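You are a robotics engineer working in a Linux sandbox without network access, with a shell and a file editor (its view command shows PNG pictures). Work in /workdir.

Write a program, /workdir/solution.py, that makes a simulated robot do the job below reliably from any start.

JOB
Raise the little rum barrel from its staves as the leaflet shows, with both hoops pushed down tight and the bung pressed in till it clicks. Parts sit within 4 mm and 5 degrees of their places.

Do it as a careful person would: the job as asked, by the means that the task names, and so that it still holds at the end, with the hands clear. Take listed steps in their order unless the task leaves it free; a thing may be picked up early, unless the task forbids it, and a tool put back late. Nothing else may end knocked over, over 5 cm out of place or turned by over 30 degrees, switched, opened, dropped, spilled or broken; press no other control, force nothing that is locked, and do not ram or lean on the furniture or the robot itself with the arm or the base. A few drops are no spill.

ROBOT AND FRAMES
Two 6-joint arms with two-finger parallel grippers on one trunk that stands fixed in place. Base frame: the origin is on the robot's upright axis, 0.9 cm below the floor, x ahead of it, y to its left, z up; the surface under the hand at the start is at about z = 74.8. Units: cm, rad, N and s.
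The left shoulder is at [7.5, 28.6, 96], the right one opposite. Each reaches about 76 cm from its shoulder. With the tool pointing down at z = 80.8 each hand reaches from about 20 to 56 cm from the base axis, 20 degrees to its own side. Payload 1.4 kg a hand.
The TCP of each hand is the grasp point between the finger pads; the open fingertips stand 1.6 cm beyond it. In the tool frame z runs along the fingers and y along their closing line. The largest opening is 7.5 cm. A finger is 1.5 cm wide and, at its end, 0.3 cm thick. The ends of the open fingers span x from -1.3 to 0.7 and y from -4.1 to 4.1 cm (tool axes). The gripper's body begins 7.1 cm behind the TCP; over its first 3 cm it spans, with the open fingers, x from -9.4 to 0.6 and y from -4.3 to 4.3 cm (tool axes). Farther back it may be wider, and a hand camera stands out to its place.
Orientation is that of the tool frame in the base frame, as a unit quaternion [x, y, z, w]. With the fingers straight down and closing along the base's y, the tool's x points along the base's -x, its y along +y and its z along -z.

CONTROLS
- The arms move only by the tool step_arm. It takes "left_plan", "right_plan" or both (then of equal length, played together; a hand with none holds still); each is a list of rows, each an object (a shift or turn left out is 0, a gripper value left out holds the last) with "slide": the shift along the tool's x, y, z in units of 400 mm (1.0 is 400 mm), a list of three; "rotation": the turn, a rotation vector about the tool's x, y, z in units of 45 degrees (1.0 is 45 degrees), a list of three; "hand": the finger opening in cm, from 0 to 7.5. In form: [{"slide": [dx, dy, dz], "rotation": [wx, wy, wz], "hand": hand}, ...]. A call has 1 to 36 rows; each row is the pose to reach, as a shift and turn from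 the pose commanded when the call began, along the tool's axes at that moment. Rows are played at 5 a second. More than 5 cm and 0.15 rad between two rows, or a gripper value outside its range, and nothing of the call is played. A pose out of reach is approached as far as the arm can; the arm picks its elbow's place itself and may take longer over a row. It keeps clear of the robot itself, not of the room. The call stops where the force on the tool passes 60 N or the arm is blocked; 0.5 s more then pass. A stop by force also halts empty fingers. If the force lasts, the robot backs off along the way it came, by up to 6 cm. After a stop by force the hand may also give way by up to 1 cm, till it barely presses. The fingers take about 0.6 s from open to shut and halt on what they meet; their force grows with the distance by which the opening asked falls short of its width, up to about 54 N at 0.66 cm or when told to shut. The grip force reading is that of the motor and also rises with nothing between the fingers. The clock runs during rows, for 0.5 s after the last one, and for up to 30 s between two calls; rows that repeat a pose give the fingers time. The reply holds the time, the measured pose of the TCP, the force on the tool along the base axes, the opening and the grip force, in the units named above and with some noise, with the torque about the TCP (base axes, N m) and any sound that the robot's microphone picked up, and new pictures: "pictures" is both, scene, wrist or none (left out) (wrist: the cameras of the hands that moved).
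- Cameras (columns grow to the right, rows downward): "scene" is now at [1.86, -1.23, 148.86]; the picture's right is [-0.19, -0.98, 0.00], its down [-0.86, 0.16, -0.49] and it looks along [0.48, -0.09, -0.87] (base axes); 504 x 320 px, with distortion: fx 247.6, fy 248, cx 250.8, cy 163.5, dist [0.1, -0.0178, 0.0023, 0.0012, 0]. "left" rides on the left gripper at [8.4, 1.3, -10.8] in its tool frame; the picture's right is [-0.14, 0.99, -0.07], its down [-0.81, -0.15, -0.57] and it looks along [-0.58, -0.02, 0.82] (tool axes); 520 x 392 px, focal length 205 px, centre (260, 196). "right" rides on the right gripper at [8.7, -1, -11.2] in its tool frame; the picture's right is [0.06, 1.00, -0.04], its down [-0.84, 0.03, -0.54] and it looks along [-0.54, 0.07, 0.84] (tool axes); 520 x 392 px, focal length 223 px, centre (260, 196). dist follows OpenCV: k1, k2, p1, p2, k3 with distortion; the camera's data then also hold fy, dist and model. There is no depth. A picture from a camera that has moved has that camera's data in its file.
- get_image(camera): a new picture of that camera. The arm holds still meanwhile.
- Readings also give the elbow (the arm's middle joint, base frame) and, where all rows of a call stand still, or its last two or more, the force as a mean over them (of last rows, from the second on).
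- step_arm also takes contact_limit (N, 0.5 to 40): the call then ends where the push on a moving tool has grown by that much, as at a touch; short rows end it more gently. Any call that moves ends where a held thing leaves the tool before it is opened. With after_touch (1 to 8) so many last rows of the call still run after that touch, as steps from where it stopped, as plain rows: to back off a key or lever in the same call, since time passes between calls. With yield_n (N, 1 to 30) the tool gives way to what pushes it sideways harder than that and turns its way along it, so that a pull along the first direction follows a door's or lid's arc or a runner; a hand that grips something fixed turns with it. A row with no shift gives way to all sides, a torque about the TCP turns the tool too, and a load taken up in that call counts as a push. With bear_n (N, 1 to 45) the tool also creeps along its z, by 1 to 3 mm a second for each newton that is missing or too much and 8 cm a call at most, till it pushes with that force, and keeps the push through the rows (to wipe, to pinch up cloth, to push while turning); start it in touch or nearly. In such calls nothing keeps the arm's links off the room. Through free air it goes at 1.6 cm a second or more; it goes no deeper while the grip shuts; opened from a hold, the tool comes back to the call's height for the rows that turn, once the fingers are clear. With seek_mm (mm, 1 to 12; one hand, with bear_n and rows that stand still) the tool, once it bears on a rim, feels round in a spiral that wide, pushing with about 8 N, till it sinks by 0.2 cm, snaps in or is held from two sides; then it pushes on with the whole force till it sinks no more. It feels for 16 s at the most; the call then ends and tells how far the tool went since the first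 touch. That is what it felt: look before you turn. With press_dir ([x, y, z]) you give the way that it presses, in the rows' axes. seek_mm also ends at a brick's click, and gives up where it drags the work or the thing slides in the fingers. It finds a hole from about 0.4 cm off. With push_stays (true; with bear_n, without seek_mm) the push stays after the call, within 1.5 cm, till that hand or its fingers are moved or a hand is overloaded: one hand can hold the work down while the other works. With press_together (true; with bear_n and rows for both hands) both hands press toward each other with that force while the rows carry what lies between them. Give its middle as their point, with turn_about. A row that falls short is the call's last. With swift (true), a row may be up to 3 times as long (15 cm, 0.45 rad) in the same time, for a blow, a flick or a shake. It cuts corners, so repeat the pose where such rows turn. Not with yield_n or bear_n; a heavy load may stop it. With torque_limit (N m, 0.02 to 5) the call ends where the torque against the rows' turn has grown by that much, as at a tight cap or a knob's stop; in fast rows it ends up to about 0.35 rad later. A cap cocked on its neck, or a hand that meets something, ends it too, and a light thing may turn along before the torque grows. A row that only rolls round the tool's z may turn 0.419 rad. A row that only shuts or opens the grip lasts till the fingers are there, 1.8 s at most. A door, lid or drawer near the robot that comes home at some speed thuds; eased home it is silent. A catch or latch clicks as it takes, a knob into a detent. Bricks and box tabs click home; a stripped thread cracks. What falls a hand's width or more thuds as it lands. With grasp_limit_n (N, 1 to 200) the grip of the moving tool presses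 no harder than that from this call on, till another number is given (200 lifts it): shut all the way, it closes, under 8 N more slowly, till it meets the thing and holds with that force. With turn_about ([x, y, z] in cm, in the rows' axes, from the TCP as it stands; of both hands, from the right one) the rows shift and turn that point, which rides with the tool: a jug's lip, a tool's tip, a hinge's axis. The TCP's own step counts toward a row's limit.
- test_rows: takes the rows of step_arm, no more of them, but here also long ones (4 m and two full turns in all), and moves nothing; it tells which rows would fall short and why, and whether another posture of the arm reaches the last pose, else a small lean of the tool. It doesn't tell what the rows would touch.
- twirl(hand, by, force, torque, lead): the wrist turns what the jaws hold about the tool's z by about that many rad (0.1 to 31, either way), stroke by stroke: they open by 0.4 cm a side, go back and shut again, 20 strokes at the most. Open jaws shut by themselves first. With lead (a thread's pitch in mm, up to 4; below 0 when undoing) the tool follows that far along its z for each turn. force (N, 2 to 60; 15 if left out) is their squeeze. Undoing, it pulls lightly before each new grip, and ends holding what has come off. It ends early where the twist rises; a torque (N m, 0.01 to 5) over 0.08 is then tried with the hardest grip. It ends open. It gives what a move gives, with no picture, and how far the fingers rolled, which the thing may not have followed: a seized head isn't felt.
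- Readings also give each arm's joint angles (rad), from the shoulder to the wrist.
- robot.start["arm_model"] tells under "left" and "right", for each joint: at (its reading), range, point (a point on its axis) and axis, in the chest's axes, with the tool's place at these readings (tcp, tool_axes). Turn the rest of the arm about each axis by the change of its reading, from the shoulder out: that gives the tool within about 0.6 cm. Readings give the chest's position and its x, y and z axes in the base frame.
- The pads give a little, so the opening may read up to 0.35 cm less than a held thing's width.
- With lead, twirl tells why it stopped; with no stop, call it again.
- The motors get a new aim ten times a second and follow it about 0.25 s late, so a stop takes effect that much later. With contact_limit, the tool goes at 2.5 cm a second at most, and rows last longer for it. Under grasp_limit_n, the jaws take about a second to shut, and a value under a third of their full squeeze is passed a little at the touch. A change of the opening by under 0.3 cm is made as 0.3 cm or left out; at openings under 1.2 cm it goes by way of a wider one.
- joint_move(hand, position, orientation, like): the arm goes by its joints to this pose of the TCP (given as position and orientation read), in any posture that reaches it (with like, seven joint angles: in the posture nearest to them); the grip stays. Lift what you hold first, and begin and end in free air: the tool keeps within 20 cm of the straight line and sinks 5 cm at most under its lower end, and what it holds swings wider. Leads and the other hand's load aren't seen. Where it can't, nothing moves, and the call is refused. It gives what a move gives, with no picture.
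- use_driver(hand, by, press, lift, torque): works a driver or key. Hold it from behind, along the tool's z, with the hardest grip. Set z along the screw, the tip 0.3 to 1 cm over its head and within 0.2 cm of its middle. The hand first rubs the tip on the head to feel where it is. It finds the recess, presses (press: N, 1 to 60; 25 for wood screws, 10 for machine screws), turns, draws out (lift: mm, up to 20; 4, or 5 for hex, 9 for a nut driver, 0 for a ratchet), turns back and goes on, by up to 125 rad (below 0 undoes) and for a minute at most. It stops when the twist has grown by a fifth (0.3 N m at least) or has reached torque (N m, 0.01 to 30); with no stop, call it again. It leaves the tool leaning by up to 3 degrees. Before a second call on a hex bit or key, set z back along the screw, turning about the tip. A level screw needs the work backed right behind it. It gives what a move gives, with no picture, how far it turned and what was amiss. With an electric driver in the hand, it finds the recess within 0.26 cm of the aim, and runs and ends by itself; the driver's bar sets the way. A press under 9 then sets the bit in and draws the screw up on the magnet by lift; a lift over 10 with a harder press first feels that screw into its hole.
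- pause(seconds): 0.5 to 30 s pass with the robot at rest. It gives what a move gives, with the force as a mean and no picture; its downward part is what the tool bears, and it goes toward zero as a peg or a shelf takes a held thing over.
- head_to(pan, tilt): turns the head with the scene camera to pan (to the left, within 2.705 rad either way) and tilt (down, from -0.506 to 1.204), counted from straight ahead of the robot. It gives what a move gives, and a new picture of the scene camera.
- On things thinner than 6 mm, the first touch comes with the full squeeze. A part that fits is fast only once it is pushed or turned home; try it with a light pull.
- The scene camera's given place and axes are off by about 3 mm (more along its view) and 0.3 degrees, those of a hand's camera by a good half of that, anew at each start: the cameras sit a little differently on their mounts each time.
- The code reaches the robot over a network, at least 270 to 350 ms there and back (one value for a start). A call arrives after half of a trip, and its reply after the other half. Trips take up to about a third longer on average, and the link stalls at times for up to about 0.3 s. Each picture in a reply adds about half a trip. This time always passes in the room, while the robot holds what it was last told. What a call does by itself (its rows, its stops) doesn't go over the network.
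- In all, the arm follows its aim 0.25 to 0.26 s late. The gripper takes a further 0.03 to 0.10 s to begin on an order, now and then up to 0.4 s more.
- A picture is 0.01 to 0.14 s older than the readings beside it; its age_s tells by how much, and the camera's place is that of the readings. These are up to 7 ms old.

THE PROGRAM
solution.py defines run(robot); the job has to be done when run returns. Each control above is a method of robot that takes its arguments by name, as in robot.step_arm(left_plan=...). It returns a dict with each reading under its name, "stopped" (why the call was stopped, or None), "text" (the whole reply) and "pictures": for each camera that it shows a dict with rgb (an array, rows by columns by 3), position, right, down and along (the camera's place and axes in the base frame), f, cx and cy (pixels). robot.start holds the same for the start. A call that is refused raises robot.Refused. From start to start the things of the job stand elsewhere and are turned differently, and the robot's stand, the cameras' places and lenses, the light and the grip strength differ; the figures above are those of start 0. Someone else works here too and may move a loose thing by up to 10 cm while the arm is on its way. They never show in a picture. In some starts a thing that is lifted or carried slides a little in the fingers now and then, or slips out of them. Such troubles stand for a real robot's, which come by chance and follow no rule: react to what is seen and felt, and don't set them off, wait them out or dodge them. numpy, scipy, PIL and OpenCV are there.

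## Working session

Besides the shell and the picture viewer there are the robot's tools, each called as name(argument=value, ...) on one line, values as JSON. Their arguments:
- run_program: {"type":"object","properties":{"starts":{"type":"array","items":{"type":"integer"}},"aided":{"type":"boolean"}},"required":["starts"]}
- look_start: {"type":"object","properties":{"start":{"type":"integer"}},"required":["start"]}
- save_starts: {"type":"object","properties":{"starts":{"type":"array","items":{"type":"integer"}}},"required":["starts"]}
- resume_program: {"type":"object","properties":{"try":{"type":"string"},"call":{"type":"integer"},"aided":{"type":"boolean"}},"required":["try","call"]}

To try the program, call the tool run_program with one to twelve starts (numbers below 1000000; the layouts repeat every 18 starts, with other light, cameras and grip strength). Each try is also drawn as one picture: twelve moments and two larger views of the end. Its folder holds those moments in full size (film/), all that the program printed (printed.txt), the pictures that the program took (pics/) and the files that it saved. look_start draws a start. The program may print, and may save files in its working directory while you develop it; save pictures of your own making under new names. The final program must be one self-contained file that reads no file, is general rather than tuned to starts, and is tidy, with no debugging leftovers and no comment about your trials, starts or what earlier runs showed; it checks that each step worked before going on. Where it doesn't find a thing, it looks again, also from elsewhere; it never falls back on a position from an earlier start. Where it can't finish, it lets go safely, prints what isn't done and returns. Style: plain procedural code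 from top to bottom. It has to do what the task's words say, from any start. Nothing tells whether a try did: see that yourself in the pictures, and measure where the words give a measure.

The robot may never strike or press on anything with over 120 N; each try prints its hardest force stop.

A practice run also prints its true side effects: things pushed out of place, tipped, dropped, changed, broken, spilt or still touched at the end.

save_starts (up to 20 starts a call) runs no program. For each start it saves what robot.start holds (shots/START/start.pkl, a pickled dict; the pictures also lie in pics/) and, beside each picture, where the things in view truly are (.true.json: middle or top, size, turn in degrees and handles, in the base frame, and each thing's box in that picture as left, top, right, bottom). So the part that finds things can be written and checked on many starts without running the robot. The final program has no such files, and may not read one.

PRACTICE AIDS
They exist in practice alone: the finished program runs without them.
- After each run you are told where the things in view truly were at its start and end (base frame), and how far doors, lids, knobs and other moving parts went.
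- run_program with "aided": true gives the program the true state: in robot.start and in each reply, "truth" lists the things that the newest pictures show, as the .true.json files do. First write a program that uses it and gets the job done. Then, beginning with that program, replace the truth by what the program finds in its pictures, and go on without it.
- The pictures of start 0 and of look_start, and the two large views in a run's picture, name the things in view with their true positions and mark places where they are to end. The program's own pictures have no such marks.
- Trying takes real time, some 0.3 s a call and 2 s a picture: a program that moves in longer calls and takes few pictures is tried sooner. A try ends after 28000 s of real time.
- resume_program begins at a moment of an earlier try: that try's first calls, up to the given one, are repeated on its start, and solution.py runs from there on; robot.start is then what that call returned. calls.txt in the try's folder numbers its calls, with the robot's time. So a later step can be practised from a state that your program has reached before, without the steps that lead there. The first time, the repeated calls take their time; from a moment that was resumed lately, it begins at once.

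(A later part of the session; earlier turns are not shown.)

```bash
cd /workdir && cat src/8_taking.py
```

```text
# ---------------------------------------------------------------- taking things and passing them on

STAND_OFF = 5.0
HEAD_DIP = 0.15       # the tilt at which the head goes in between the staves
PASSED_ON = STAVES + tuple(HOOPS)
PARTS = PASSED_ON + ("head", "bung")
SQUARE = np.array(rectangle(-1, 1, -1, 1, 0))
LEADING_POINTS = {kind: SQUARE * [0.5, 1.8, 0] + [-1.1, 0, -STAVE_END] if kind in STAVES
                  else 0.6 * SHAPES[kind]["radius"] * SQUARE
                  for kind in SHAPES}


def grip_family(spots, frames, slants, depths, widths, costs=0.0):
    """Grips that meet a thing at these spots, close along the frames' y and come along their z, slanted about y."""
    spot, flip, slant, depth = grid(np.arange(len(spots)), [0, np.pi], slants, depths)
    fingers = spin(EZ, flip) @ spin(EY, -slant) @ shift(0.3 * depth, 0, depth - FINGERTIP)
    T = (shift(*np.transpose(spots)) @ frames)[spot] @ fingers
    return {"T": T, "held": T, "slide": 0 * depth, "span": np.max(widths) + 0 * depth,
            "width": np.broadcast_to(widths, len(spots))[spot],
            "cost": np.broadcast_to(costs, len(spots))[spot] + 0.8 * (slant - 0.2) ** 2 + 0.4 / depth ** 2}


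def scoop_family(rims, slants, tilts, width, span):
    """Grips that slide one finger under a raised rim, which tilts up as they shut. The rims' y points down, their z inward."""
    rim, flip, slant, tilt, drop = grid(np.arange(len(rims)), [0, np.pi], slants, tilts, [0.45, 0.6, 0.8, 1.0])
    fingers = spin(EZ, flip) @ spin(EY, -slant) @ shift(0, 0, -FINGERTIP)
    return {"T": rims[rim] @ shift(0, drop, -0.3) @ spin(EX, -tilt) @ shift(0, -span / 2 - 0.4) @ fingers,
            "held": rims[rim] @ shift(0, -width / 2, np.minimum(drop / np.sin(tilt), 2.0)) @ fingers,
            "slide": np.minimum(0.6 + drop / np.tan(tilt), 2.3), "width": width + 0 * drop, "span": span + 0 * drop,
            "cost": 1 + 2 * (slant - 0.1) ** 2 + 2 * (np.sin(tilt) / drop) ** 2 + 0.3 / drop ** 2 + 2.5 * (tilt > 0.6)}


def stave_grips(size):
    """By the edges, or by the faces from a side or from an end."""
    def radii(z):
        return [np.interp(z, STAVE_SECTIONS[:, 0], column) for column in STAVE_SECTIONS.T[1:]]

    z, roll, way = grid([-5.0, -4.0, -3.0, -1.5, 0, 1.5, 4.0, 5.0], [-0.2, 0, 0.2], [1, -1])
    outside = radii(z)[1]
    families = [grip_family(size * np.c_[outside * np.cos(EIGHTH / 2) - STAVE_RADIUS, 0 * z, z],
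                            spin(EZ, roll) @ spin(EY, way * np.pi / 2), [-0.6, -0.3, 0, 0.25, 0.5, 0.75, 1.0],
                            [0.42, 0.55, 0.7, 0.9, 1.4],
                            2 * size * outside * np.sin(EIGHTH / 2), 0.01 * (z + 2) ** 2 + 2.5 * abs(roll))]
    z, roll, way = grid([-5.2, -3.5, -1.8, 0, 1.4, 3.7], [-0.2, 0, 0.2], [1, -1])
    inside, outside = radii(z)
    families.append(grip_family(size * np.c_[(inside + outside) / 2 - STAVE_RADIUS, 0 * z, z],
                                spin(EY, -0.04 * z) @ spin(EZ, roll) @ spin(EX, way * np.pi / 2) @ spin(EZ, np.pi / 2),
                                [-0.4, -0.1, 0.2, 0.5, 0.8], [0.8, 1.4], size * (outside - inside),
                                0.01 * (z + 2) ** 2 + 3 * abs(roll)))
    for z, lean, way, depth in ((-6.3, 0.17, 0, 1.1), (6.27, -0.21, np.pi, 1.0)):
        inside, outside = radii(z)
        families.append(grip_family(size * np.array([[(inside + outside) / 2 - STAVE_RADIUS, 0, z]]),
                                    spin(EY, lean) @ spin(EX, way) @ spin(EZ, np.pi / 2), np.arange(-0.2, 0.9, 0.12), [depth],
                                    size * (outside - inside)))
        rim = shift(-0.5 * size, 0, np.sign(z) * size * STAVE_END) @ spin(EY, lean) @ spin(EX, way) @ spin(EZ, -np.pi / 2)
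        families.append(scoop_family(rim[None], [-0.1, 0.25, 0.6], [0.2, 0.35, 0.5], size * 1.4, 6.6))
    z, way = grid([-6.5, -5.5, -4.5, -3, 4, 5, 6], [1, -1])
    rims = shift(*size * np.array([radii(z)[1] * np.cos(EIGHTH / 2) - STAVE_RADIUS, way * radii(z)[1] * np.sin(EIGHTH / 2), z]))
    families.append(scoop_family(rims @ spin(EX, way * np.pi / 2) @ spin(EZ, -np.pi / 2), [-0.1, 0.1, 0.3], [0.4, 0.55, 0.7],
                                 size * 1.3, 5.2))
    z, way = grid([-2, 0, 2], [1, -1])
    rims = shift(*size * np.array([radii(z)[0] - STAVE_RADIUS, 2.35 * way, z]))
    families.append(scoop_family(rims @ spin(EX, way * np.pi / 2) @ spin(EZ, np.pi / 2), [-0.1, 0.1, 0.3], [0.35, 0.5],
                                 size * 1.3, 5.2))
    return joined(families)


def round_grips(size, kind):
    """The head by its collar, the bung by its cap, a hoop or the foot's band by its wall."""
    if kind in ("head", "bung"):
        width, rolls = (3.12, [0.2]) if kind == "head" else (2.52, [0.35, 0.62, 0.72])
        slants = [-0.55, -0.28, 0, 0.28, 0.55] + [-1.1, -0.82, 0.42, 0.7, 0.9, 1.1] * (kind == "bung")
        bearing, roll = grid(np.arange(24) * np.pi / 24, np.r_[0, rolls, np.negative(rolls)])
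        height = 1.7 + 0 * roll if kind == "head" else 2.2 - 0.3 * abs(roll)
        from_top = grip_family(size * np.outer(height, EZ), spin(EZ, bearing) @ spin(EX, np.pi + roll), slants,
                               [0.65], size * (width * np.cos(roll) + 1.2 * np.sin(abs(roll))), 5 * abs(roll))
        past_plug = grip_family(np.tile(1.75 * size * EZ, (24, 1)), spin(EZ, bearing[roll == 0]),
                                [-0.62, 0.66, 0.75], [0.65], size * width)
        return joined([from_top] + [past_plug] * (kind == "bung"))
    around = spin(EZ, np.arange(24) * np.pi / 12)
    lower, upper, height = HOOPS.get(kind, (5.28, 6.29, BAND_HEIGHT))
    return grip_family(size * apply(around, [[0, upper - 0.08, height]])[:, 0],
                       around @ spin(EX, np.pi + np.arctan2(lower - upper, height)), [-0.55, -0.28, 0, 0.28, 0.5, 0.75],
                       [0.55 * min(height, 3) * size], 0.3)


def grips_for(w, kind):
    """Poses of the tool on a thing, with its width there and what speaks against each. The firm ones serve in mid-air."""
    kind = kind.replace("tap", "oak")
    if kind not in w["grips"]:
        grips = w["grips"][kind] = stave_grips(w["size"]) if kind in STAVES else round_grips(w["size"], kind)
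        grips["firm"] = (grips["cost"] < grips["cost"].min() + 0.15) | by_upper_end(grips) & (grips["slide"] == 0)
    return w["grips"][kind]


def by_upper_end(grips):
    return (grips["held"][:, 2, 3] > 5.3) & (grips["held"][:, 2, 2] < -0.5) & (grips["width"] < 3)


def reach_costs(w, hand, least, poses, *more):
    """How awkward these tool poses are for this arm, each together with the further ones, and its postures in them."""
    q, room = postures(w, hand, poses)
    for other in more:
        near, other_room = postures(w, hand, other)
        room = np.where(abs(near - q).max(-1) < 0.7, np.minimum(room, other_room), 0)
    return np.where(room > least, 0.08 / np.maximum(room, 0.03), np.inf), q


def with_air(scene, q, costs, least, count=400):
    """Adds to the lowest of these costs for a lack of air around the postures; the others are given up."""
    best = np.argsort(costs)[:count]
    best, result = best[np.isfinite(costs[best])], np.full(len(costs), np.inf)
    if len(best):
        air = clearance(scene, q[best])
        result[best] = np.where(air > least, costs[best] + 0.1 / (air - least + 0.15).clip(0.1), np.inf)
    return result


def taking_costs(w, hand, thing, grips, onward=0.0, without=(), gaps=(1.8, 0.8)):
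    """For each grip: how awkward it is to take the thing so from where it lies and go on, and the opening for it."""
    poses, lowest = thing["T"] @ grips["T"], hull(w, thing)[:, 2].min()
    scene = scene_for(w, hand, None, without, alone=True) | {"floor": lowest if abs(lowest - w["table"]) < 0.7 else w["table"]}
    costs, q = reach_costs(w, hand, 0.02, poses, poses @ shift(0, 0, -STAND_OFF), shift(-1, 0, 3) @ poses,
                           poses @ shift(0, 0, grips["slide"]))
    apart = np.where(grips["slide"], grips["span"], grips["width"])[:, None, None]
    tips = apply(poses, FINGERTIP * EZ + SQUARE * [0.45, 0.5, 0] + SQUARE * EY * apart / 2)
    costs += grips["cost"] + onward + np.where(tips[..., 2].min(1) > scene["floor"], 0, np.inf)
    pushed_off = inside_table(w, thing["T"][:3, 3] + 10 * unit(poses[:, :3, 2] * [1, 1, 0])) < 3
    costs += np.where(pushed_off & (grips["slide"] > 0), np.inf, 0)
    costs += sum(6 / (1 + (norm(apply(poses, 3 * SQUARE) - apply(T, 3 * SQUARE)).max(1) / 2.5) ** 2) for T in thing["missed"])
    best, openings = np.full(len(costs), np.inf), np.zeros(len(costs))
    for span in np.unique(grips["span"]):
        for gap, extra in zip(gaps, (np.where(grips["slide"], np.inf, 0), 0.7)):
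            scene["opening"] = min(span + gap, 7.5)
            tried = with_air(scene, q, np.where(grips["span"] == span, costs + extra, np.inf), 0.08, 500)
            for back in (1.5, STAND_OFF):
                tried = with_air(scene, joints_for(hand, poses @ shift(0, 0, -back)), tried, 0.15, 100)
            openings, best = np.where(tried < best, scene["opening"], openings), np.minimum(tried, best)
    return best, openings


def upright(thing, places):
    return thing["kind"] in STAVES and places[..., 2, 2].min() > 0.9


def hovering(thing, places):
    """Where a thing is held before it is set down at these places."""
    if upright(thing, places):
        return places @ shift(1.5, 0, 4.5)
    return shift(0, 0, 3.5) @ places @ spin(EY, HEAD_DIP * (thing["kind"] == "head"))


def placing_costs(w, hand, thing, grips, places, least_room, least_air):
    """For each grip and each of these poses of the thing: how awkward it is to set it down there from above."""
    costs = np.full((len(grips["held"]), len(places)), np.inf)
    worst = grips["cost"].min() + (1.2 if thing["kind"] in PASSED_ON else 9)
    usable = by_upper_end(grips) if upright(thing, places) else grips["cost"] < worst
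    for family in (usable & (grips["width"] > 4), usable & (grips["width"] <= 4)):
        if family.any():
            poses, above = ((T @ grips["held"][family, None]).reshape(-1, 4, 4) for T in (places, hovering(thing, places)))
            reach, q = reach_costs(w, hand, least_room, poses, above, poses @ shift(0, 0, -3.5))
            scene = scene_for(w, hand, grips["width"][family].max() + 0.6, [thing], alone=True) | {"load": np.zeros((0, 3))}
            reach = reach.reshape(-1, len(places)) + grips["cost"][family, None]
            reach[reach.argsort().argsort() > 400 / family.sum() + 2] = np.inf
            costs[family] = with_air(scene, q, reach.ravel(), least_air, 15000).reshape(reach.shape)
    return costs


def steer(w, hand, thing, place, eyes, within, tries=4, slack=0.6):
    """Brings the tool, or what it holds, to a pose in the thing's frame, as seen by these hands.
    Trims the aim for the arm's sag."""
    arm = w["arms"][hand]
    for _ in range(tries):
        aim = thing["T"] @ place @ (inverse(arm["grip"]) if arm["held"] else pose())
        glide(w, hand, shift(*arm["trim"]) @ aim)
        short = (aim - tool(w, hand))[:3, 3]
        arm["trim"] = np.clip(arm["trim"] + 0.6 * max(norm(short) - 0.15, 0) * unit(short), -0.3, [0.3, 0.3, 0.8])
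        check_hold(w, hand)
        look(w, *eyes)
        now = arm["held"]["T"] if arm["held"] else tool(w, hand)
        marks = w["size"] * LEADING_POINTS[arm["held"]["kind"]] if arm["held"] else FINGERTIP * np.array([EZ])
        miss = norm(apply(now, marks) - apply(thing["T"] @ place, marks)).max()
        say("  steer", hand, "miss", miss, apply(inverse(thing["T"] @ place) @ now, marks).mean(0) - marks.mean(0), np.degrees(difference(inverse(thing["T"] @ place) @ now, pose())[:3]), arm["trim"])  # DEV
        if miss < within:
            break
    if miss > within + slack:
        raise RuntimeError("the %s hand stayed %.1f cm off its aim" % (hand, miss))


def give_up_on(w, thing, trouble):
    """Ends the step, and drops the belief about where this thing lies."""
    if not holder(w, thing):
        lose(thing)
    raise RuntimeError(trouble)


def confirm(w, thing, least=0.45):
    """Makes sure that the last look bore out the belief about a thing."""
    if thing["shown"] > 25 and thing["support"] < least:
        give_up_on(w, thing, "the %s is not where it was thought to be" % thing["kind"])


def close_on(w, hand, thing, grips, number):
    """Shuts the fingers on a thing, and checks its width between them."""
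    arm = w["arms"][hand]
    before = arm["opening"]
    if not attempt(w, set_fingers, hand, 0):
        set_fingers(w, hand, 0)
    if not max(grips["width"][number] - 0.55, 0.08) < arm["opening"] < grips["width"][number] + 0.4:
        set_fingers(w, hand, before)
        glide(w, hand, tool(w, hand) @ shift(0, 0, -STAND_OFF))
        give_up_on(w, thing, "the %s hand missed its grip on the %s" % (hand, thing["kind"]))
    giver = holder(w, thing)
    if giver:
        w["arms"][giver]["held"] = None
    arm.update(held=thing, width=grips["width"][number], meant=inverse(grips["held"][number]))
    if grips["slide"][number]:
        put(w, thing, tool(w, hand) @ inverse(grips["held"][number]), [0.15] * 3 + [0.6] * 3)
    else:
        off_centre = (inverse(tool(w, hand)) @ thing["T"] @ grips["T"][number])[1, 3]
        put(w, thing, shift(*-off_centre * tool(w, hand)[:3, 1]) @ thing["T"], [0.06] * 3 + [0.3] * 3)


def approach(w, hand, thing, grip, opening):
    """Brings the tool to a pose on a thing at rest. Where its own camera shows little of the thing, the other hand watches."""
    eyes = [hand]
    park(w, OTHER[hand])
    travel(w, hand, joints_for(hand, thing["T"] @ grip @ shift(0, 0, -STAND_OFF)), opening)
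    forget(w, thing["terms"], [0.03] * 3 + [0.2] * 3, 1.0)
    look(w, hand, reaches=(12, 7, 4, 2))
    if thing["shown"] < 45:
        eyes = HANDS
        watch(w, OTHER[hand], thing["T"][:3, 3], np.array([joints(w, hand), joints_for(hand, thing["T"] @ grip)]))
        relocate(w, thing, [thing["T"]], *eyes)
    confirm(w, thing)
    steer(w, hand, thing, grip @ shift(0, 0, -2), eyes, 0.3, 2)
    confirm(w, thing)
    steer(w, hand, thing, grip, eyes, 0.15, 2)
    park(w, OTHER[hand])


def take(w, hand, thing, grips, number, opening):
    """Takes a thing from where it lies, and lifts it clear."""
    thing["missed"].append(thing["T"] @ grips["T"][number])
    approach(w, hand, thing, grips["T"][number], opening)
    if grips["slide"][number]:
        start = thing["T"] @ grips["T"][number]
        glide(w, hand, shift(*grips["slide"][number] * unit(start[:3, 2] * [1, 1, 0])) @ start, step=0.4)
    close_on(w, hand, thing, grips, number)
    lift(w, hand, 6)
    thing["missed"].clear()
    inspect(w, thing, hand)
    if thing["support"] - chance_fit(thing) < 0.62:
        watch(w, OTHER[hand], thing["T"][:3, 3], joints(w, hand)[None])
        inspect(w, thing, *HANDS)


def chance_fit(thing):
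    """How much support a wrong pose may gain by chance, with so few of a thing's edge points in view."""
< truncated lines 262-359 >
... 3] - w["table"]) + 0.1 * (12 - inside_table(w, poses[:, :3, 3])).clip(0)
    giving += 0.1 * (18 - norm(poses[:, :2, 3] - site_of(w))).clip(0)
    poses, giving = poses[np.isfinite(giving)], giving[np.isfinite(giving)]
    tools = poses @ grips["T"][chosen, None]
    total = reach_costs(w, taker, 0.1, tools, tools @ back)[0] + giving + costs[chosen, None]
    scenes = scene_for(w, giver, alone=True), scene_for(w, taker, 7.5, alone=True)
    total[total.argsort().argsort() > 80] = np.inf
    for k, n in zip(*np.unravel_index(np.argsort(total, None)[:np.isfinite(total).sum()], total.shape)):
        giver_q = joints_for(giver, poses[n] @ own @ shift(0, 0, np.linspace(0, -STAND_OFF, 3)))
        taker_q = joints_for(taker, tools[k, n] @ shift(0, 0, np.linspace(0, -STAND_OFF, 3)))
        (a, radii), (b, _) = arm_balls(giver, giver_q, arm["width"] + 2), arm_balls(taker, taker_q, grips["width"][chosen[k]] + 2)
        gaps = norm(a[:, None, :, None] - b[None, :, None]) - radii - radii[:, None]
        if (gaps.min() > 1.0 and min(gaps[..., -10:].min(), gaps[..., -10:, :].min()) > 3
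                and min(clearance(scene, q).min() for scene, q in zip(scenes, (giver_q, taker_q))) > 2.5):
            return giver_q[0], chosen[k]
    return None


def pass_on(w, giver, posture, grips, number):
    """Passes what one hand holds to the other."""
    taker, thing, grip = OTHER[giver], w["arms"][giver]["held"], grips["T"][number]
    park(w, taker)
    travel(w, giver, posture)
    for _ in range(2):
        ready = thing["T"] @ grip @ shift(0, 0, -STAND_OFF)
        travel(w, taker, joints_for(taker, ready), min(grips["width"][number] + 2.2, 7.5))
        inspect(w, thing, *HANDS)
        confirm(w, thing, 0.58)
        if norm(apply(inverse(ready) @ thing["T"] @ grip, -STAND_OFF * EZ)) < 1.2:
            break
    steer(w, taker, thing, grip @ shift(0, 0, -3), HANDS, 0.4, 2)
    steer(w, taker, thing, grip, HANDS, 0.15, 3)
    close_on(w, taker, thing, grips, number)
    set_fingers(w, giver, w["arms"][giver]["width"] + 2)
    glide(w, giver, tool(w, giver) @ shift(0, 0, -STAND_OFF))
    check_hold(w, taker)
    inspect(w, thing, *HANDS)
    confirm(w, thing)


def present_grip(w, hand):
    arm = w["arms"][hand]
    return {"held": inverse(arm["grip"])[None], "width": np.array([arm["width"]]), "cost": np.zeros(1)}


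def burden(w, thing):
    """The things that lie on this one."""
    own = skin(w, thing)
    plan, found = cKDTree(own[:, :2]), []
    for other in known(w, thing, the(w, "leaflet")):
        points = skin(w, other)
        gap, below = plan.query(points[:, :2], distance_upper_bound=0.25)
        rise = points[gap < 1, 2] - own[below[gap < 1], 2]
        if len(rise) > 10 and rise.mean() > 0.5 and not other["kind"].endswith("block"):
            found.append(other)
    return found


def pick_up(w, things, grips, onward):
    """Takes the handiest of these like things, those near the foot first. Tells whether any could be taken."""
    options = []
    for thing in things:
        for hand in HANDS if not burden(w, thing) and len(thing["missed"]) < 2 else ():
            costs, openings = taking_costs(w, hand, thing, grips, onward[hand])
            costs += 0.2 * min(norm(thing["T"][:2, 3] - site_of(w) - [5, 0]), 25)
            options.append((costs.min(), hand, thing, grips, costs.argmin(), openings[costs.argmin()]))
    cost, *choice = min(options, key=lambda option: option[0], default=[np.inf])
    if np.isfinite(cost):
        say("take", choice[1]["kind"], choice[1]["T"][:3, 3], choice[0], "costs", np.array([o[0] for o in options]).round(1), "grip", grips["T"][choice[3]][:3, 3], grips["T"][choice[3]][:3, 2], choice[4])  # DEV
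        take(w, *choice)
    return np.isfinite(cost)


def fetch(w, things, places, depth=3):
    """Gets the handiest of these like things into a hand that can set it at one of the places. Gives hand and place.
    Where none can be taken, works toward that, through at most depth things that are in each other's way."""
    lay_aside(w, things)
    kind = things[0]["kind"]
    grips = grips_for(w, kind)
    onward = onward_costs(w, things[0], grips, places)
    if not any(holder(w, thing) for thing in things) and not pick_up(w, things, grips, onward):
        for thing in things:
            del thing["missed"][:-1]
        badly_turned = [thing for thing in things if not thing["missed"] and at_hand(w, thing)]
        if badly_turned and places[0, 2, 3] > w["table"] + 9:
            set_down(w, badly_turned[0], free_places(w, badly_turned[0], site_of(w)))
        elif depth:
            any(free_up(w, thing, site_of(w), depth - 1) for thing in things)
        raise RuntimeError("no hand could take the %s as it lay" % kind)
    thing = next(thing for thing in things if holder(w, thing))
    for _ in range(6):
        if thing["kind"] != kind:
            raise RuntimeError("the stave in hand is no %s" % kind)
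        hand = holder(w, thing)
        snap(w, "held")  # DEV
        costs = placing_costs(w, hand, thing, present_grip(w, hand), places, 0.05, -0.35)[0]
        if np.isfinite(costs.min()):
            return hand, costs.argmin()
        meetings = (plan_meeting(w, hand, grips, onward[OTHER[hand]], variety) for variety in [0.5] * 6 + [1, 1, 3, 6, 6])
        meeting = kind in PASSED_ON and next(filter(None, meetings), None)
        if not meeting:
            break
        say("pass", hand, meeting[0], grips["T"][meeting[1]][:3, 3], grips["T"][meeting[1]][:3, 2])  # DEV
        pass_on(w, hand, meeting[0], grips, meeting[1])
    if kind == "bung" and places[0, 2, 2] > 0.9:
        lay_bung_over(w, hand, onward)
        raise RuntimeError("the bung had to be laid on its side first")
    raise RuntimeError("no hand can bring the %s to its place" % kind)


def let_go(w, hand, gap=0.6):
    """Opens the fingers by this gap and backs off. A finger that is caught is rocked free."""
    arm = w["arms"][hand]
    if arm["push"].any():
        ease_off(w, hand)
    thing, arm["held"] = arm["held"], None
    set_fingers(w, hand, max(arm["width"], arm["opening"]) + gap)
    put(w, thing, thing["T"], [0.04] * 3 + [0.3] * 3)
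    start = tool(w, hand)
    glide(w, hand, start @ shift(0, 0, -3.5))
    for swing in (0.12, 0.25):
        if norm((tool(w, hand) - start)[:3, 3]) < 2.5:
            say("CAUGHT", swing)  # DEV
            rocking = shift(0, 0, FINGERTIP - np.linspace(0, 1.5, 8)) @ spin(EY, swing * np.tile([1, -1], 4))
            glide(w, hand, *start @ rocking @ shift(0, 0, -FINGERTIP), start @ shift(0, 0, -3.5))


# ---------------------------------------------------------------- making room on the table

def plan_of(w, things):
    """The things' outlines as seen from above."""
    return cKDTree(np.concatenate([hull(w, thing)[::2, :2] for thing in things] + [np.zeros((1, 2))]))


def free_places(w, thing, site, turn=None, count=50):
    """Poses in which a thing can lie, or touch if turned so, on the bare table, clear of the others and of the barrel's site."""
    x, y, yaw, side = w["dice"].uniform([24, -48, 0, 0], [56, 48, 2 * np.pi, 1], (3000, 4)).T
    places = shift(x, y) @ spin(EZ, yaw)
    if turn is not None:
        places = places @ pose(turn)
    elif thing["kind"] in STAVES:
        places = places @ spin(EY, np.where((side > 0.5) | (thing["kind"] == "tap stave"), -np.pi / 2, np.pi / 2))
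    points = apply(places, carrying(w, {}, thing, pose())["load"])
    places[:, 2, 3] += w["table"] - (w["size"] * SHAPES[thing["kind"]]["quads"] @ places[:, 2, :3].T).min((0, 1))
    air = np.minimum(plan_of(w, known(w, thing)).query(points[..., :2], distance_upper_bound=9)[0], inside_table(w, points) - 2)
    air = np.minimum(air, norm(points[..., :2] - site) - 11).min(1)
    return places[np.argsort(0.02 * norm(places[:, :2, 3] - [35, 0]) - air.clip(max=3.5))[:min((air > 0.8).sum(), count)]]


def set_down(w, thing, places, depth=3):
    """Takes a thing to one of these poses on the table."""
    if not len(places):
        raise RuntimeError("no room on the table for the %s" % thing["kind"])
    hand, number = fetch(w, [thing], places, depth)
    say("set down", thing["kind"], places[number][:3, 3])  # DEV
    park(w, OTHER[hand])
    travel(w, hand, joints_for(hand, hovering(thing, places[number]) @ inverse(w["arms"][hand]["grip"])))
    look(w, hand)
    for height in (1.2, -0.1):
        steer(w, hand, {"T": shift(0, 0, height)}, places[number], [hand], 0.4, 2, 1.5)
    let_go(w, hand, 1.2)
    look(w, hand, reaches=(12, 7, 4, 2))
    park(w, hand)
    confirm(w, thing)


def lay_bung_over(w, hand, onward):
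    """Lays the held bung on its side, at a place from where it can be taken anew and brought on."""
    thing, grips, grip = the(w, "bung"), grips_for(w, "bung"), w["arms"][hand]["grip"]
    lying = free_places(w, thing, site_of(w), spin(EY, np.pi / 2)[:3, :3], 600)
    places = lying @ shift(0, 0, 2.5) @ spin(EY, 0.25) @ shift(0, 0, -2.5) @ spin(EZ, -np.arctan2(grip[2, 1], grip[2, 0]))
    costs = placing_costs(w, hand, thing, present_grip(w, hand), places, 0.08, -0.2)[0]
    later = w | {"arms": {side: arm | {"held": None} for side, arm in w["arms"].items()}}
    chosen = np.argsort(costs)[:40]
    anew = [min(30, *(taking_costs(later, side, thing | {"T": T}, grips, onward[side], [thing])[0].min() for side in HANDS))
            for T in lying[chosen]]
    say("lay over", np.sort(costs[chosen] + anew)[:5])  # DEV
    set_down(w, thing, places[chosen[np.argsort(costs[chosen] + anew)[:1]]])


def ease_of_taking(w, thing, without=()):
    return min(taking_costs(w, hand, thing, grips_for(w, thing["kind"]), 0, without)[0].min() for hand in HANDS)


def at_hand(w, thing):
    return not burden(w, thing) and np.isfinite(ease_of_taking(w, thing))


def shoves(w, thing):
    """Ways to push or drag a thing along the table: a frame at its outline or top with x along the way,
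    the stroke, and the thing's pose then."""
    is_stave, axis = thing["kind"] in STAVES, thing["T"][:3, 2]
    for number in range(0, 8, 1 + is_stave):
        frame = shift(*thing["T"][:2, 3], w["table"]) @ spin(EZ, np.arctan2(axis[1], axis[0]) + number * EIGHTH)
        points = apply(inverse(frame), hull(w, thing))
        for aside, stroke in [(0, 4), (0, 8)] + [(-5.5, 4.5), (5.5, 4.5)] * (is_stave and number % 4 == 2):
            across = points[abs(points[:, 1] - aside) < 1.2, 0]
            move = spin(EZ, -np.arctan(stroke / aside)) if aside else shift(stroke)
            if len(across):
                yield (frame @ shift(across.max() - 0.5 if thing["kind"] in HOOPS else across.min(), aside), stroke,
                       frame @ move @ inverse(frame) @ thing["T"])
        for stroke in (4, 8) if is_stave and abs(thing["T"][2, 0]) > 0.9 else ():
            top = points[norm(points[:, :2]) < 1.5, 2].max()
            yield frame @ shift(1, 0, top), stroke, shift(*stroke * frame[:3, 0]) @ thing["T"]


def plan_shove(w, thing):
    """The push with shut fingers that makes a thing easiest to take: the hand, its first and last pose,
    the thing's pose then, and whether the fingers are on top."""
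    back, yaw, pitch = grid([0.7, 1.2, 1.8], [-0.5, 0, 0.5], [-0.5, 0, 0.3, 0.55, 0.75, 0.9])
    hooks = grip_family(np.outer(-back, EX), spin(EZ, yaw) @ spin(EY, pitch) @ END_FOR_END @ spin(EZ, np.pi / 2),
                        [-0.3, 0, 0.3, 0.6], [1.0], 0.0, abs(yaw) + 2 * pitch ** 2)
    tips = apply(hooks["T"], FINGERTIP * EZ + SQUARE * [0.6, 0.25, 0])
    back = np.repeat(back, len(tips) // len(back))
    hooks["T"][:, :3, 3] += np.c_[-back, 0 * back, 0.3 + np.ptp(tips[..., 2], axis=1) / 2] - tips.mean(1)
    lying = [other for other in loose(w, *PARTS) if other is not thing and not upright(other, other["T"])]
    firm, light = (cKDTree(np.concatenate([hull(w, other) for other in group] + [np.zeros((1, 3))]))
                   for group in (known(w, thing, *lying), lying))
    best, points = (np.inf,), w["size"] * SHAPES[thing["kind"]]["edge"][::3]
    for frame, stroke, result in shoves(w, thing):
        swept = apply(tool_line(thing["T"], result, 1.5)[1:], points)
        cost = sum(weight * np.isfinite(tree.query(swept, distance_upper_bound=0.4)[0]).any(1).mean()
                   for weight, tree in ((12, firm), (4, light)))
        if inside_table(w, result[:3, 3]) < 6 or cost > 8:
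            continue
        far = min(norm(result[:2, 3] - arm_root(hand)[:2]) for hand in HANDS)
        cost += min(ease_of_taking(w, thing | {"T": result}, [thing]), 8) + 0.2 * abs(far - 40)
        cost += (frame[2, 3] > w["table"] + 0.5) + w["dice"].uniform(0, 1)
        tools = hooks | {"T": inverse(thing["T"]) @ frame @ hooks["T"]}
        ends = frame @ shift(stroke + 0.5) @ hooks["T"]
        for hand in HANDS if cost < best[0] else ():
            reach, q = reach_costs(w, hand, 0.02, ends, shift(0, 0, 3) @ ends)
            onward = cost + with_air(scene_for(w, hand, 0, [thing], alone=True), q, reach, 0.1)
            costs = taking_costs(w, hand, thing, tools, onward, gaps=[0])[0]
            if costs.min() < best[0]:
                best = (costs.min(), hand, tools["T"][costs.argmin()], inverse(thing["T"]) @ ends[costs.argmin()], result,
                        frame[2, 3] > w["table"] + 0.5)
    return best[1:]


def shove(w, thing):
    """Pushes a thing to where it can be taken. Tells whether there was a way to."""
    plan = plan_shove(w, thing)
    if plan:
        hand, first, last, result, on_top = plan
        say("shove", thing["kind"], thing["T"][:3, 3], "to", result[:3, 3], hand, on_top)  # DEV
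        approach(w, hand, thing, first, 0)
        if on_top:
            glide(w, hand, shift(0, 0, -0.7) @ thing["T"] @ first, push=-4 * EZ)
        glide(w, hand, shift(0, 0, -0.7 * on_top) @ thing["T"] @ last, step=0.4, push=-4 * on_top * EZ)
        thing["T"] = result
        lift(w, hand, 5)
        park(w, hand)
        lose(thing)
        look_around(w)
    return bool(plan)


def neighbours(w, thing):
    """The loose parts close to a thing, the nearest first."""
    plan = plan_of(w, [thing])
    gaps = [(plan.query(hull(w, other)[::3, :2])[0].min() - 0.3 * (hull(w, other)[:, 2].max() - w["table"]), other)
            for other in loose(w, *PARTS) if other is not thing]
    return [other for gap, other in sorted(gaps, key=lambda pair: pair[0]) if gap < 3]


def free_up(w, thing, site, depth=2):
    """Does one thing toward getting at a part: lays aside what is in its way, or pushes it. Tells whether it could."""
    above, near = burden(w, thing), neighbours(w, thing)
    crowded = above or np.isfinite(ease_of_taking(w, thing, near))
    if not crowded and shove(w, thing):
        return True
    for other in above or near:
        if at_hand(w, other):
            set_down(w, other, free_places(w, other, site), depth)
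            return True
    return bool(crowded and shove(w, thing)) or depth > 0 and any(free_up(w, other, site, depth - 1) for other in near)
```

```bash
cd /workdir && sed -n 258,362p src/8_taking.py
```

```text
def chance_fit(thing):
    """How much support a wrong pose may gain by chance, with so few of a thing's edge points in view."""
    return 1.25 / np.sqrt(thing["shown"] + 1)


def relocate(w, thing, guesses, *eyes):
    """Finds a thing that may have jumped to near any of these poses, the likeliest first.
    The less of a held thing is in view, the better any pose but the first has to fit."""
    views, found = [picture(w, hand) for hand in eyes], []
    others = [other for other in known(w, thing, the(w, "leaflet")) if any(in_sight(view, other, 42) for view in views)]
    for T in guesses:
        guess = {"kind": thing["kind"], "T": T}
        share = settle(w, views, guess, others, (14, 8, 4, 2), ANY_WAY / 2)
        found.append((share - bool(found and holder(w, thing)) * chance_fit(guess), guess["T"]))
        share, T = max(found, key=lambda pair: pair[0])
        if share > 0.85 - 0.004 * len(found):
            break
    say("  inspect", len(found), found[0][0], share, difference(T, thing["T"]))  # DEV
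    put(w, thing, T if share > 0.5 else thing["T"], [0.04] * 3 + [0.3] * 3)
    fit_world(w, views, (6, 4, 2), PLAY / 4, 42)
    dev_look(w, views)  # DEV
    return views


def slipped(w, thing):
    """Poses that a held thing may have got to by sliding or turning in the fingers, since the last look or since it was taken."""
    hand = holder(w, thing)
    starts = [w["arms"][hand]["grip"], w["arms"][hand]["meant"]] * 50
    scales = np.interp(np.arange(100), [0, 15, 45, 100], [0, 1.5, 1.5, 3.5])
    slips = w["dice"].normal(0, [0.12, 0.2, 0.06, 0.5, 0.1, 0.5], (100, 6)) * scales[:, None]
    return [tool(w, hand) @ nudged(pose(), slip) @ start for slip, start in zip(slips, starts)]


def inspect(w, thing, *eyes):
    """Finds how a held thing sits in the hand."""
    study_staves(w, relocate(w, thing, slipped(w, thing), *eyes), [thing])


def lift(w, hand, height):
    """Raises the tool, and draws it in where the arm is too short for that."""
    start = tool(w, hand)
    inward = unit((arm_root(hand) - start[:3, 3]) * [1, 1, 0])
    poses = shift(*np.transpose(height * (EZ + np.arange(0, 1, 0.1)[:, None] * inward))) @ start
    glide(w, hand, poses[np.minimum(postures(w, hand, poses)[1], 0.02).argmax()])
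    check_hold(w, hand)


def park(w, hand):
    if norm(joints(w, hand) - PARKED) > 0.3:
        travel(w, hand, PARKED)


def crowding(many, one):
    """For each of many grips on a thing: how much that gripper and one in the other grip are in each other's way."""
    balls = np.r_[PALM_BALLS, [(0, 0, 0.6, 1), (-0.8, 0, -1.4, 1.7), (-2, 0, -4.4, 2.8)]]
    gaps = (cdist(apply(many, balls[:, :3]).reshape(-1, 3), apply(one, balls[:, :3])) - balls[:, 3]).min(1)
    gaps = (gaps.reshape(len(many), -1) - balls[:, 3]).min(1)
    return np.where(gaps > 1, 2 / gaps.clip(1, 4), np.inf)


def meeting_poses(w, count):
    return pose(Rotation.random(count, random_state=w["dice"]).as_matrix(),
                w["dice"].uniform([26, -20, w["table"] + 10], [48, 20, w["table"] + 34], (count, 3)))


def passing_costs(w, grips, held):
    """For each giving hand, each firm grip of the other, and each of these tool poses of its own: how awkward that is."""
    firm, marks = grips["T"][grips["firm"]], [[0, 0, 0], [-4, 0, -16], [9, 0, -12]]
    if "chances" not in grips:
        poses = meeting_poses(w, 5000)
        left, right = (np.float32([postures(w, hand, poses @ T)[1] > 0.15 for T in firm]) for hand in HANDS)
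        grips["chances"] = {"left": right @ left.T, "right": left @ right.T}
    like = cdist(apply(held, marks).reshape(-1, 9), apply(firm, marks).reshape(-1, 9)).argmin(1)
    costs = np.array([crowding(held, T) for T in firm]) + grips["cost"][grips["firm"], None] + 0.7
    return {hand: costs + 5 / (grips["chances"][hand][:, like] + 0.5) for hand in HANDS}


def onward_costs(w, thing, grips, places):
    """For each hand and grip: how awkward it is to get the thing to one of the places, from hand to hand if need be."""
    placing = onward = {hand: placing_costs(w, hand, thing, grips, places, 0.14, 0.0).min(1) for hand in HANDS}
    if thing["kind"] in PASSED_ON:
        passing = grips["passing"] = grips.get("passing") or passing_costs(w, grips, grips["held"])
        for _ in range(3):
            onward = {hand: np.minimum(placing[hand], (passing[hand] + onward[OTHER[hand]][grips["firm"], None]).min(0))
                      for hand in HANDS}
    say("placing", [placing[hand].min() for hand in HANDS])  # DEV
    if thing["kind"] == "bung":      # it can be laid down and taken anew
        return {hand: np.minimum(placing[hand], 20) for hand in HANDS}
    return onward


def plan_meeting(w, giver, grips, onward, variety):
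    """The giver's posture for passing on what it holds, and the grip in which the other hand takes it."""
    arm, taker = w["arms"][giver], OTHER[giver]
    own, back, poses = inverse(arm["grip"]), shift(0, 0, -STAND_OFF), meeting_poses(w, 40000)
    costs = np.where(grips["firm"], onward, np.inf)
    costs[grips["firm"]] += passing_costs(w, grips, own[None])[giver][:, 0]
    chosen = np.argsort(costs + w["dice"].uniform(0, variety, len(costs)))[:min(np.sum(costs <= costs.min() + 2 * variety), 15)]
    giving, _ = reach_costs(w, giver, 0.1, poses @ own, poses @ own @ back)
    giving += 0.03 * (poses[:, 2, 3] - w["table"]) + 0.1 * (12 - inside_table(w, poses[:, :3, 3])).clip(0)
    giving += 0.1 * (18 - norm(poses[:, :2, 3] - site_of(w))).clip(0)
    poses, giving = poses[np.isfinite(giving)], giving[np.isfinite(giving)]
    tools = poses @ grips["T"][chosen, None]
```

```bash
cd /workdir && sed -n 1,300p src/9_job.py
```

```text
# ---------------------------------------------------------------- the job

SURVEY = np.array([[0.89, -0.14, 1.63, 1.3, 1.6, 0.88], [-0.44, -0.21, 2.13, 1.01, 0.9, 1.86],
                   [-0.42, -0.06, 1.89, 1.3, 1.41, -0.33], [0.9, 0.15, 1.86, 0.75, 2.32, -1.83],
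                   [0.64, 0.74, 0.84, 1.3, 1.79, -1.89], [0.05, 0.47, 1.28, 1.42, 1.98, -1.83],
                   [-0.31, 0.28, 1.4, 1.13, 1.53, -1.88], [-0.47, -0.24, 1.88, 0.93, 1.57, -1.68]])
MOST_TROUBLES = 11
BARREL_TOP = GROOVE_HEIGHT + 2 * STAVE_END
SEAT_HEIGHTS = {"wide hoop": 12.8, "head": 16.35, "small hoop": 16.39, "bung": 17.28}
PRESSED_AT = {"wide hoop": (6.35, 1.76), "head": (3.0, 0.78), "small hoop": (5.45, 1.48), "bung": (0, 2.8)}     # radius, height
BUNG_FORCE = 48
FLEX = 0.03       # how far the fingertips give unknown to the motors, in cm per N
SPIRAL = spin(EZ, np.arange(19) * 1.1) @ shift(np.r_[np.linspace(0, 0.4, 18), 0]) @ spin(EZ, np.arange(19) * -1.1)


def get_bearings(w):
    views = []
    for hand in HANDS:
        set_command(w, hand, tool_pose(hand, PARKED))
    for hand in HANDS:
        for q in [*SURVEY, PARKED]:
            if set_command(w, hand, tool_pose(hand, q)):
                views.append(picture(w, hand))
    calibrate(w, views)
    find_table(w, views)
    find_size(w, views)
    find_things(w, views, KINDS)
    take_stock(w, views)
    dev_look(w, views)  # DEV
    say("stock", " ".join("%s:%s" % (t["kind"][:4], "LOST" if t["T"] is None else "%d" % (100 * t["support"])) for t in w["things"]))  # DEV


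def look_around(w):
    """Looks over the table from fresh places, also at where missing things last were."""
    views = []
    missing = [thing["was"][:3, 3] for thing in w["things"] if thing["T"] is None and "was" in thing]
    for hand in HANDS:
        if w["arms"][hand]["held"]:
            continue
        scene, tour = scene_for(w, hand, 0), list((SURVEY + w["dice"].normal(0, 0.04, SURVEY.shape)))
        for point in missing[:2]:
            q, cameras = viewpoints(w, hand, np.r_[point[:2], w["table"]], (34, 40), (0.9, 1.2))
            high = tool_pose(hand, q)[:, 2, 3] > w["table"] + 20
            tour += [first_clear(scene, q[high], cameras[high, :3, 3] @ way, 3) for way in (EX, -EX + EY, -EX - EY)]
        for q in tour:
            if q is not None and clearance(scene, q)[0] > 2.5 and attempt(w, travel, hand, q, 0):
                views.append(picture(w, hand))
        park(w, hand)
    take_stock(w, views)
    for thing in w["things"]:
        thing["sought"] += 1
    dev_look(w, views)  # DEV
    say("stock", " ".join("%s:%s" % (t["kind"][:4], "LOST" if t["T"] is None else "%d" % (100 * t["support"])) for t in w["things"]))  # DEV
    if the(w, "foot")["T"] is None:
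        raise RuntimeError("no foot was found")
    note_seats(w)


def site_costs(w, sites):
    """For each of these sites of the foot: how awkward its farthest slot and the barrel's top are for the hands."""
    grips = grips_for(w, "oak stave")
    tools = stave_seat(w, np.arange(0, 8, 0.5), 4.5, 1.5)[:, None] @ grips["T"][by_upper_end(grips) & (grips["slide"] == 0)]
    tools = shift(*sites.T, w["table"])[:, None, None] @ tools
    room = np.max([postures(w, hand, tools)[1] for hand in HANDS], (0, 3)).min(1)
    return 1.2 / room.clip(0.01) + 0.1 * norm(sites - [38, 0]) + 0.6 * (sites[:, 0] - 43).clip(0)


def slide_foot(w, site, turns):
    """Slides the foot by its band along the table to a site, and turns it by one of these angles on the way."""
    foot, grips, options = the(w, "foot"), grips_for(w, "foot"), []
    shares = np.linspace(0, 1, 8)
    ways = shift(*np.outer(site - foot["T"][:2, 3], shares))[:, None] @ foot["T"] @ spin(EZ, np.outer(shares, turns))
    for hand in HANDS:
        q, room = postures(w, hand, ways[:, None] @ grips["T"][:, None])
        room = room[1:].min(0) * (abs(np.diff(q, axis=0)).max((0, -1)) < 0.5)
        onward = np.where(room.max(1) > 0.03, 0.1 / room.max(1).clip(0.03), np.inf)
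        scene = scene_for(w, hand, 1.5, [foot], alone=True)
        for stage in q[1::2, np.arange(len(room)), room.argmax(1)]:
            onward = with_air(scene, stage, onward, 0.3)
        costs, openings = taking_costs(w, hand, foot, grips, onward)
        options.append((costs.min(), hand, costs.argmin(), openings[costs.argmin()], room[costs.argmin()].argmax()))
    cost, hand, number, opening, turn = min(options)
    say("slide foot", foot["T"][:2, 3], site, turns[turn], hand, cost)  # DEV
    if np.isinf(cost):
        free_up(w, foot, site)
        raise RuntimeError("no hand could slide the foot")
    foot["missed"].append(foot["T"] @ grips["T"][number])
    approach(w, hand, foot, grips["T"][number], opening)
    close_on(w, hand, foot, grips, number)
    try:
        glide(w, hand, *shift(0, 0, 0.2) @ ways[:, turn] @ inverse(w["arms"][hand]["grip"]), step=0.4)
        steer(w, hand, {"T": pose()}, ways[-1, turn], [hand], 0.7, 2, 2)
        bear(w, hand, -3 * EZ, tool(w, hand))
    finally:
        if holder(w, foot):
            let_go(w, hand, 1.5)
    look(w, hand, reaches=(12, 7, 4, 2))
    park(w, hand)
    confirm(w, foot)


def place_foot(w):
    """Stands the foot where the hands reach all round it, with nothing lying on it."""
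    foot, sites = the(w, "foot"), np.transpose(grid(np.arange(30, 50.1, 1.0), np.arange(-16, 16.1, 1.0)))
    awkward = site_costs(w, sites) + 99 * (inside_table(w, sites) < 10)
    for _ in range(10):
        others, here = known(w, foot), foot["T"][:2, 3]
        gaps = np.array([plan_of(w, [other]).query(np.linspace(here, sites, 6))[0] - 8.3 * w["size"] for other in others])
        on_it = gaps[:, 0, 0] < [-1.8 if hull(w, other)[:, 2].max() < w["table"] + 3.5 else -0.3 for other in others]
        met = (gaps[:, -1] < 0.7) | (gaps.min(1) < np.minimum(gaps[:, 0] - 0.15, 0.4))
        bother = np.array([1.5 + 3 * upright(other, other["T"]) if other["kind"] in PARTS else 99 for other in others])
        costs = awkward + bother @ met + 0.2 * (2.5 - gaps[:, -1]).clip(0, 1.8).sum(0)
        moving = costs.min() < site_costs(w, here[None])[0] - 1.3
        site = sites[costs.argmin()] if moving else here
        in_way = [other for other, hit in zip(others, on_it | moving & met[:, costs.argmin()]) if hit and other["kind"] in PARTS]
        say("site", site, [t["kind"] for t in in_way])  # DEV
        if in_way:
            move_part(w, in_way, site)
        elif moving:
            slide_foot(w, site, np.linspace(-0.9, 0.9, 7))
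        else:
            return
    raise RuntimeError("no room for the foot")


def move_part(w, things, site):
    """Lays the handiest of these parts aside. Where it can't be taken yet, does one thing toward that."""
    thing = min(things, key=lambda thing: len(burden(w, thing)) * 99 + min(ease_of_taking(w, thing), 50))
    if at_hand(w, thing):
        set_down(w, thing, free_places(w, thing, site))
    elif not free_up(w, thing, site):
        raise RuntimeError("no way to get at the %s" % thing["kind"])


def gather_parts(w):
    """Brings nearer the parts that no hand could take with the barrel standing in the way."""
    while w["gathered"] < 6:
        foot = the(w, "foot")["T"]
        barrel = [{"kind": "tap stave", "T": foot @ stave_seat(w, slot, out=0.5)} for slot in range(8)]
        later = w | {"things": w["things"] + barrel}
        hard = [thing for thing in loose(w, *PARTS) if ease_of_taking(later, thing, neighbours(w, thing)) > 9]
        if not hard:
            return
        w["gathered"] += 1
        move_part(w, hard, foot[:2, 3])


def band_view(w, slot):
    """A low, close picture of the foot's band at this slot, if a hand can take one."""
    frame = the(w, "foot")["T"] @ spin(EZ, slot * EIGHTH) @ shift(6 * w["size"], 0, 3.5 * w["size"])
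    point, options = frame[:3, 3], []
    for hand in HANDS:
        scene = scene_for(w, hand, 0, alone=True)
        q, cameras = viewpoints(w, hand, point, (13, 15, 18, 22), (0.2, 0.35, 0.5, 0.65))
        sight = cameras[:, :3, 3] - point
        cost = norm(sight) / 15 - 3 * unit(sight) @ frame[:3, 0] + w["dice"].uniform(0, 0.2, len(q))
        cost += sum(np.isfinite(scene["points"].query(point + far * unit(sight), distance_upper_bound=0.8)[0])
                    for far in range(3, 13))
        best = first_clear(scene, q, cost, 2)
        if best is not None:
            options.append((cost[norm(q - best).argmin()], hand, best))
    cost, hand, q = min(options, key=lambda option: option[0], default=(np.inf, None, None))
    say("band view", slot, cost, hand)  # DEV
    if cost > 0.5:
        return []
    park(w, OTHER[hand])
    travel(w, hand, q, 0)
    views = look(w, hand, reaches=(12, 7, 4, 2))
    confirm(w, the(w, "foot"))
    return views


def rivet_scores(w, view):
    """For each half degree round the foot: how clearly the view shows two bright dots side by side on its band."""
    bearing, z = np.meshgrid(np.radians(np.arange(0, 360, 0.5)), np.arange(3.1, 4.3, 0.05))
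    radius, foot = np.interp(z, [GROOVE_HEIGHT, BAND_HEIGHT], [5.72, 6.29]), the(w, "foot")["T"]
    points = w["size"] * np.stack([radius * np.cos(bearing), radius * np.sin(bearing), z], -1)
    ahead = apply(inverse(view["T"]) @ foot @ spin(EZ, -yaw_of(foot)), points)
    spots = pixels(view, ahead)
    depth, _ = first_hits(view, faces_in_view(w, view, known(w)), spots[::7].reshape(-1, 2))
    seen = (depth.reshape(4, -1) > ahead[::7, :, 2] - 0.4).all(0) & sample(view["clear"], spots).all(0)
    band = gaussian_filter(tones(sample(view["smooth"], spots))[..., 0], 1.5, mode=("nearest", "wrap"))
    around = [np.roll(band, np.round(7 * way[:2]).astype(int), (0, 1)) for way in spin(EZ, np.arange(8) * EIGHTH)[:, 0]]
    dots = (band - np.sort(around, 0)[-3])[7:-7]
    pairs = np.minimum(np.roll(dots, 7, 1), np.roll(dots, -8, 1)).max(0) * minimum_filter1d(seen, 45, mode="wrap")
    return np.clip(pairs - 0.02, 0, 0.2)


def find_rivets(w):
    """Counts the foot's slots from the one over the rivets of its band. Where they can't be seen, turns the foot."""
    foot, scores = the(w, "foot"), np.zeros(720)
    for slot in range(8):
        for view in band_view(w, slot) if scores.max() < 0.14 else ():
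            scores += gaussian_filter(rivet_scores(w, view), 2, mode="wrap")
    say("rivets", scores.max() * 100, 100 * np.roll(scores, 30 - scores.argmax())[60:].max())  # DEV
    if scores.max() < 0.015 + 2 * np.roll(scores, 30 - scores.argmax())[60:].max():
        if not burden(w, foot):
            slide_foot(w, foot["T"][:2, 3], [1.3, 1.6, 1.9])
        raise RuntimeError("the foot's rivets were not to be seen")
    foot["T"] = foot["T"] @ spin(EZ, np.radians(scores.argmax() / 2) - yaw_of(foot["T"]))
    say("rivets off by", [(t['yaw'] - 90 - np.degrees(yaw_of(foot["T"])) + 180) % 360 - 180 for t in DEV["truth"] if t["name"] == "barrel foot"])  # DEV
    foot["seat"] = "foot"
    note_seats(w)


def ready_foot(w):
    lay_aside(w)
    place_foot(w)
    gather_parts(w)
    find_rivets(w)


def note_seats(w):
    """Notes which staves stand in which slots of the foot. A foot that was lost takes its turn from the tap stave in it."""
    foot = the(w, "foot")
    for thing in sorted(known(w), key=lambda thing: thing["kind"] != "tap stave"):
        if upright(thing, thing["T"]) and not holder(w, thing) and not hooped(w, thing):
            marks = w["size"] * LEADING_POINTS[thing["kind"]]
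            leading = thing["kind"] == "tap stave" and foot["seat"] is None
            x, y = (inverse(foot["T"]) @ thing["T"])[:2, 3]
            seats = foot["T"] @ stave_seat(w, np.array([np.arctan2(y, x) / EIGHTH]) if leading else np.arange(8))
            miss = norm(apply(seats, marks) - apply(thing["T"], marks)).max(1)
            thing["seat"] = int(miss.argmin()) if miss.min() < 0.65 and thing["T"][2, 2] > 0.97 else None
            if leading and thing["seat"] == 0:
                foot.update(T=foot["T"] @ spin(EZ, np.arctan2(y, x)), seat="foot")


def stave_seat(w, slot, height=0.0, out=0.0, lean=0.0, aside=0.0):
    """In the foot's frame: a stave in its slot, or with its lower end so far from there."""
    heel = w["size"] * np.array([-1.1, 0, -STAVE_END])
    return (spin(EZ, slot * EIGHTH) @ shift(w["size"] * STAVE_RADIUS + heel[0] + out, aside, w["size"] * GROOVE_HEIGHT + height)
            @ spin(EY, lean) @ shift(*-heel))


def take_posts(w, hand, first, last, point, facing, opening=None):
    """Takes a hand to the first of the poses that it is to work in, and the other to watch the point; all in the foot's frame."""
    foot = the(w, "foot")
    working = joints_for(hand, foot["T"] @ np.array([first, last]))
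    park(w, OTHER[hand])
    travel(w, hand, working[0], opening)
    watch(w, OTHER[hand], apply(foot["T"], point), working, foot["T"][:3, :3] @ facing)
    views = look(w, *HANDS, reaches=(12, 7, 4, 2))
    confirm(w, foot)
    return views


def bring(w, things, places, point, facing=0 * EX):
    """Holds one of these like things over one of these places in the foot's frame. Gives hand, thing and place."""
    hand, number = fetch(w, things, the(w, "foot")["T"] @ places)
    thing, in_hand = w["arms"][hand]["held"], w["arms"][hand]["grip"]
    first, last = np.array([hovering(thing, places[number]), places[number]]) @ inverse(in_hand)
    views = take_posts(w, hand, first, last, point, facing)
    if thing["support"] < 0.7:
        views = relocate(w, thing, slipped(w, thing), *HANDS)
    confirm(w, thing)
    if study_staves(w, views, [thing]):
        raise RuntimeError("the stave in hand is the wrong one or the wrong way round")
    snap(w, "over")  # DEV
    return hand, thing, places[number]


def raise_stave(w, slot):
    foot, seat = the(w, "foot"), stave_seat(w, slot)
    things = loose(w, STAVES[slot == 0])
    astray = [thing for thing in things if norm(thing["T"][:2, 3] - foot["T"][:2, 3]) < 8 or holder(w, thing)]
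    hand, thing, _ = bring(w, astray or things, seat[None], apply(seat, -3 * EZ), seat[:3, 0])
    steer(w, hand, foot, stave_seat(w, slot, 3.6, 1.0, 0.04), HANDS, 0.2)
    steer(w, hand, foot, stave_seat(w, slot, 3.3, 0.25, 0.04), HANDS, 0.12)
    for out in (0.13, 0.3, 0.5, 0.7):      # the band guides it past the edge of the foot's middle
        steer(w, hand, foot, stave_seat(w, slot, 1.7, out, 0.03), HANDS, out)
        steer(w, hand, foot, stave_seat(w, slot, 0.7, out, 0.02), HANDS, 0.1 + out, 2, 1.2)
        steer(w, hand, foot, stave_seat(w, slot, -0.2, out / 2 - 0.1, 0.01), HANDS, 0.2 + out, 2, 2)
        for push in (2, 4):
            if (thing["T"] - foot["T"] @ seat)[2, 3] > 0.35:
                say("wiggle", (inverse(foot["T"] @ seat) @ thing["T"])[2, 3])  # DEV
                work_in(w, hand, 2 * out * seat[:3, 0] - push * EZ, *seat @ SPIRAL)
        if (thing["T"] - foot["T"] @ seat)[2, 3] < 0.6:
            break
    else:
        raise RuntimeError("the %s would not go into its slot" % thing["kind"])
    let_go(w, hand)
    look(w, *HANDS)
    say("seated", slot, difference(inverse(foot["T"] @ stave_seat(w, slot)) @ thing["T"], pose()) * [57, 57, 57, 1, 1, 1], thing["support"])  # DEV
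    confirm(w, thing)
    note_seats(w)
    if thing["seat"] != slot:
        raise RuntimeError("the %s does not stand in its slot" % thing["kind"])


def seat_of(w, kind, rise=0.0, yaw=0.0):
    """In the foot's frame: a hoop, the head or the bung in its place, or so far above it."""
    return shift(0, 0, w["size"] * SEAT_HEIGHTS[kind] + rise) @ spin(EZ, yaw)


def off_seat(w, thing):
    """How far a hoop, the head or the bung is above its place, how far beside it, and how much it is tilted."""
    T = inverse(the(w, "foot")["T"] @ seat_of(w, thing["kind"])) @ thing["T"]
    say("  off seat", thing["kind"], T[2, 3], T[:2, 3], np.degrees(T[:2, 2]), thing["support"])  # DEV
```

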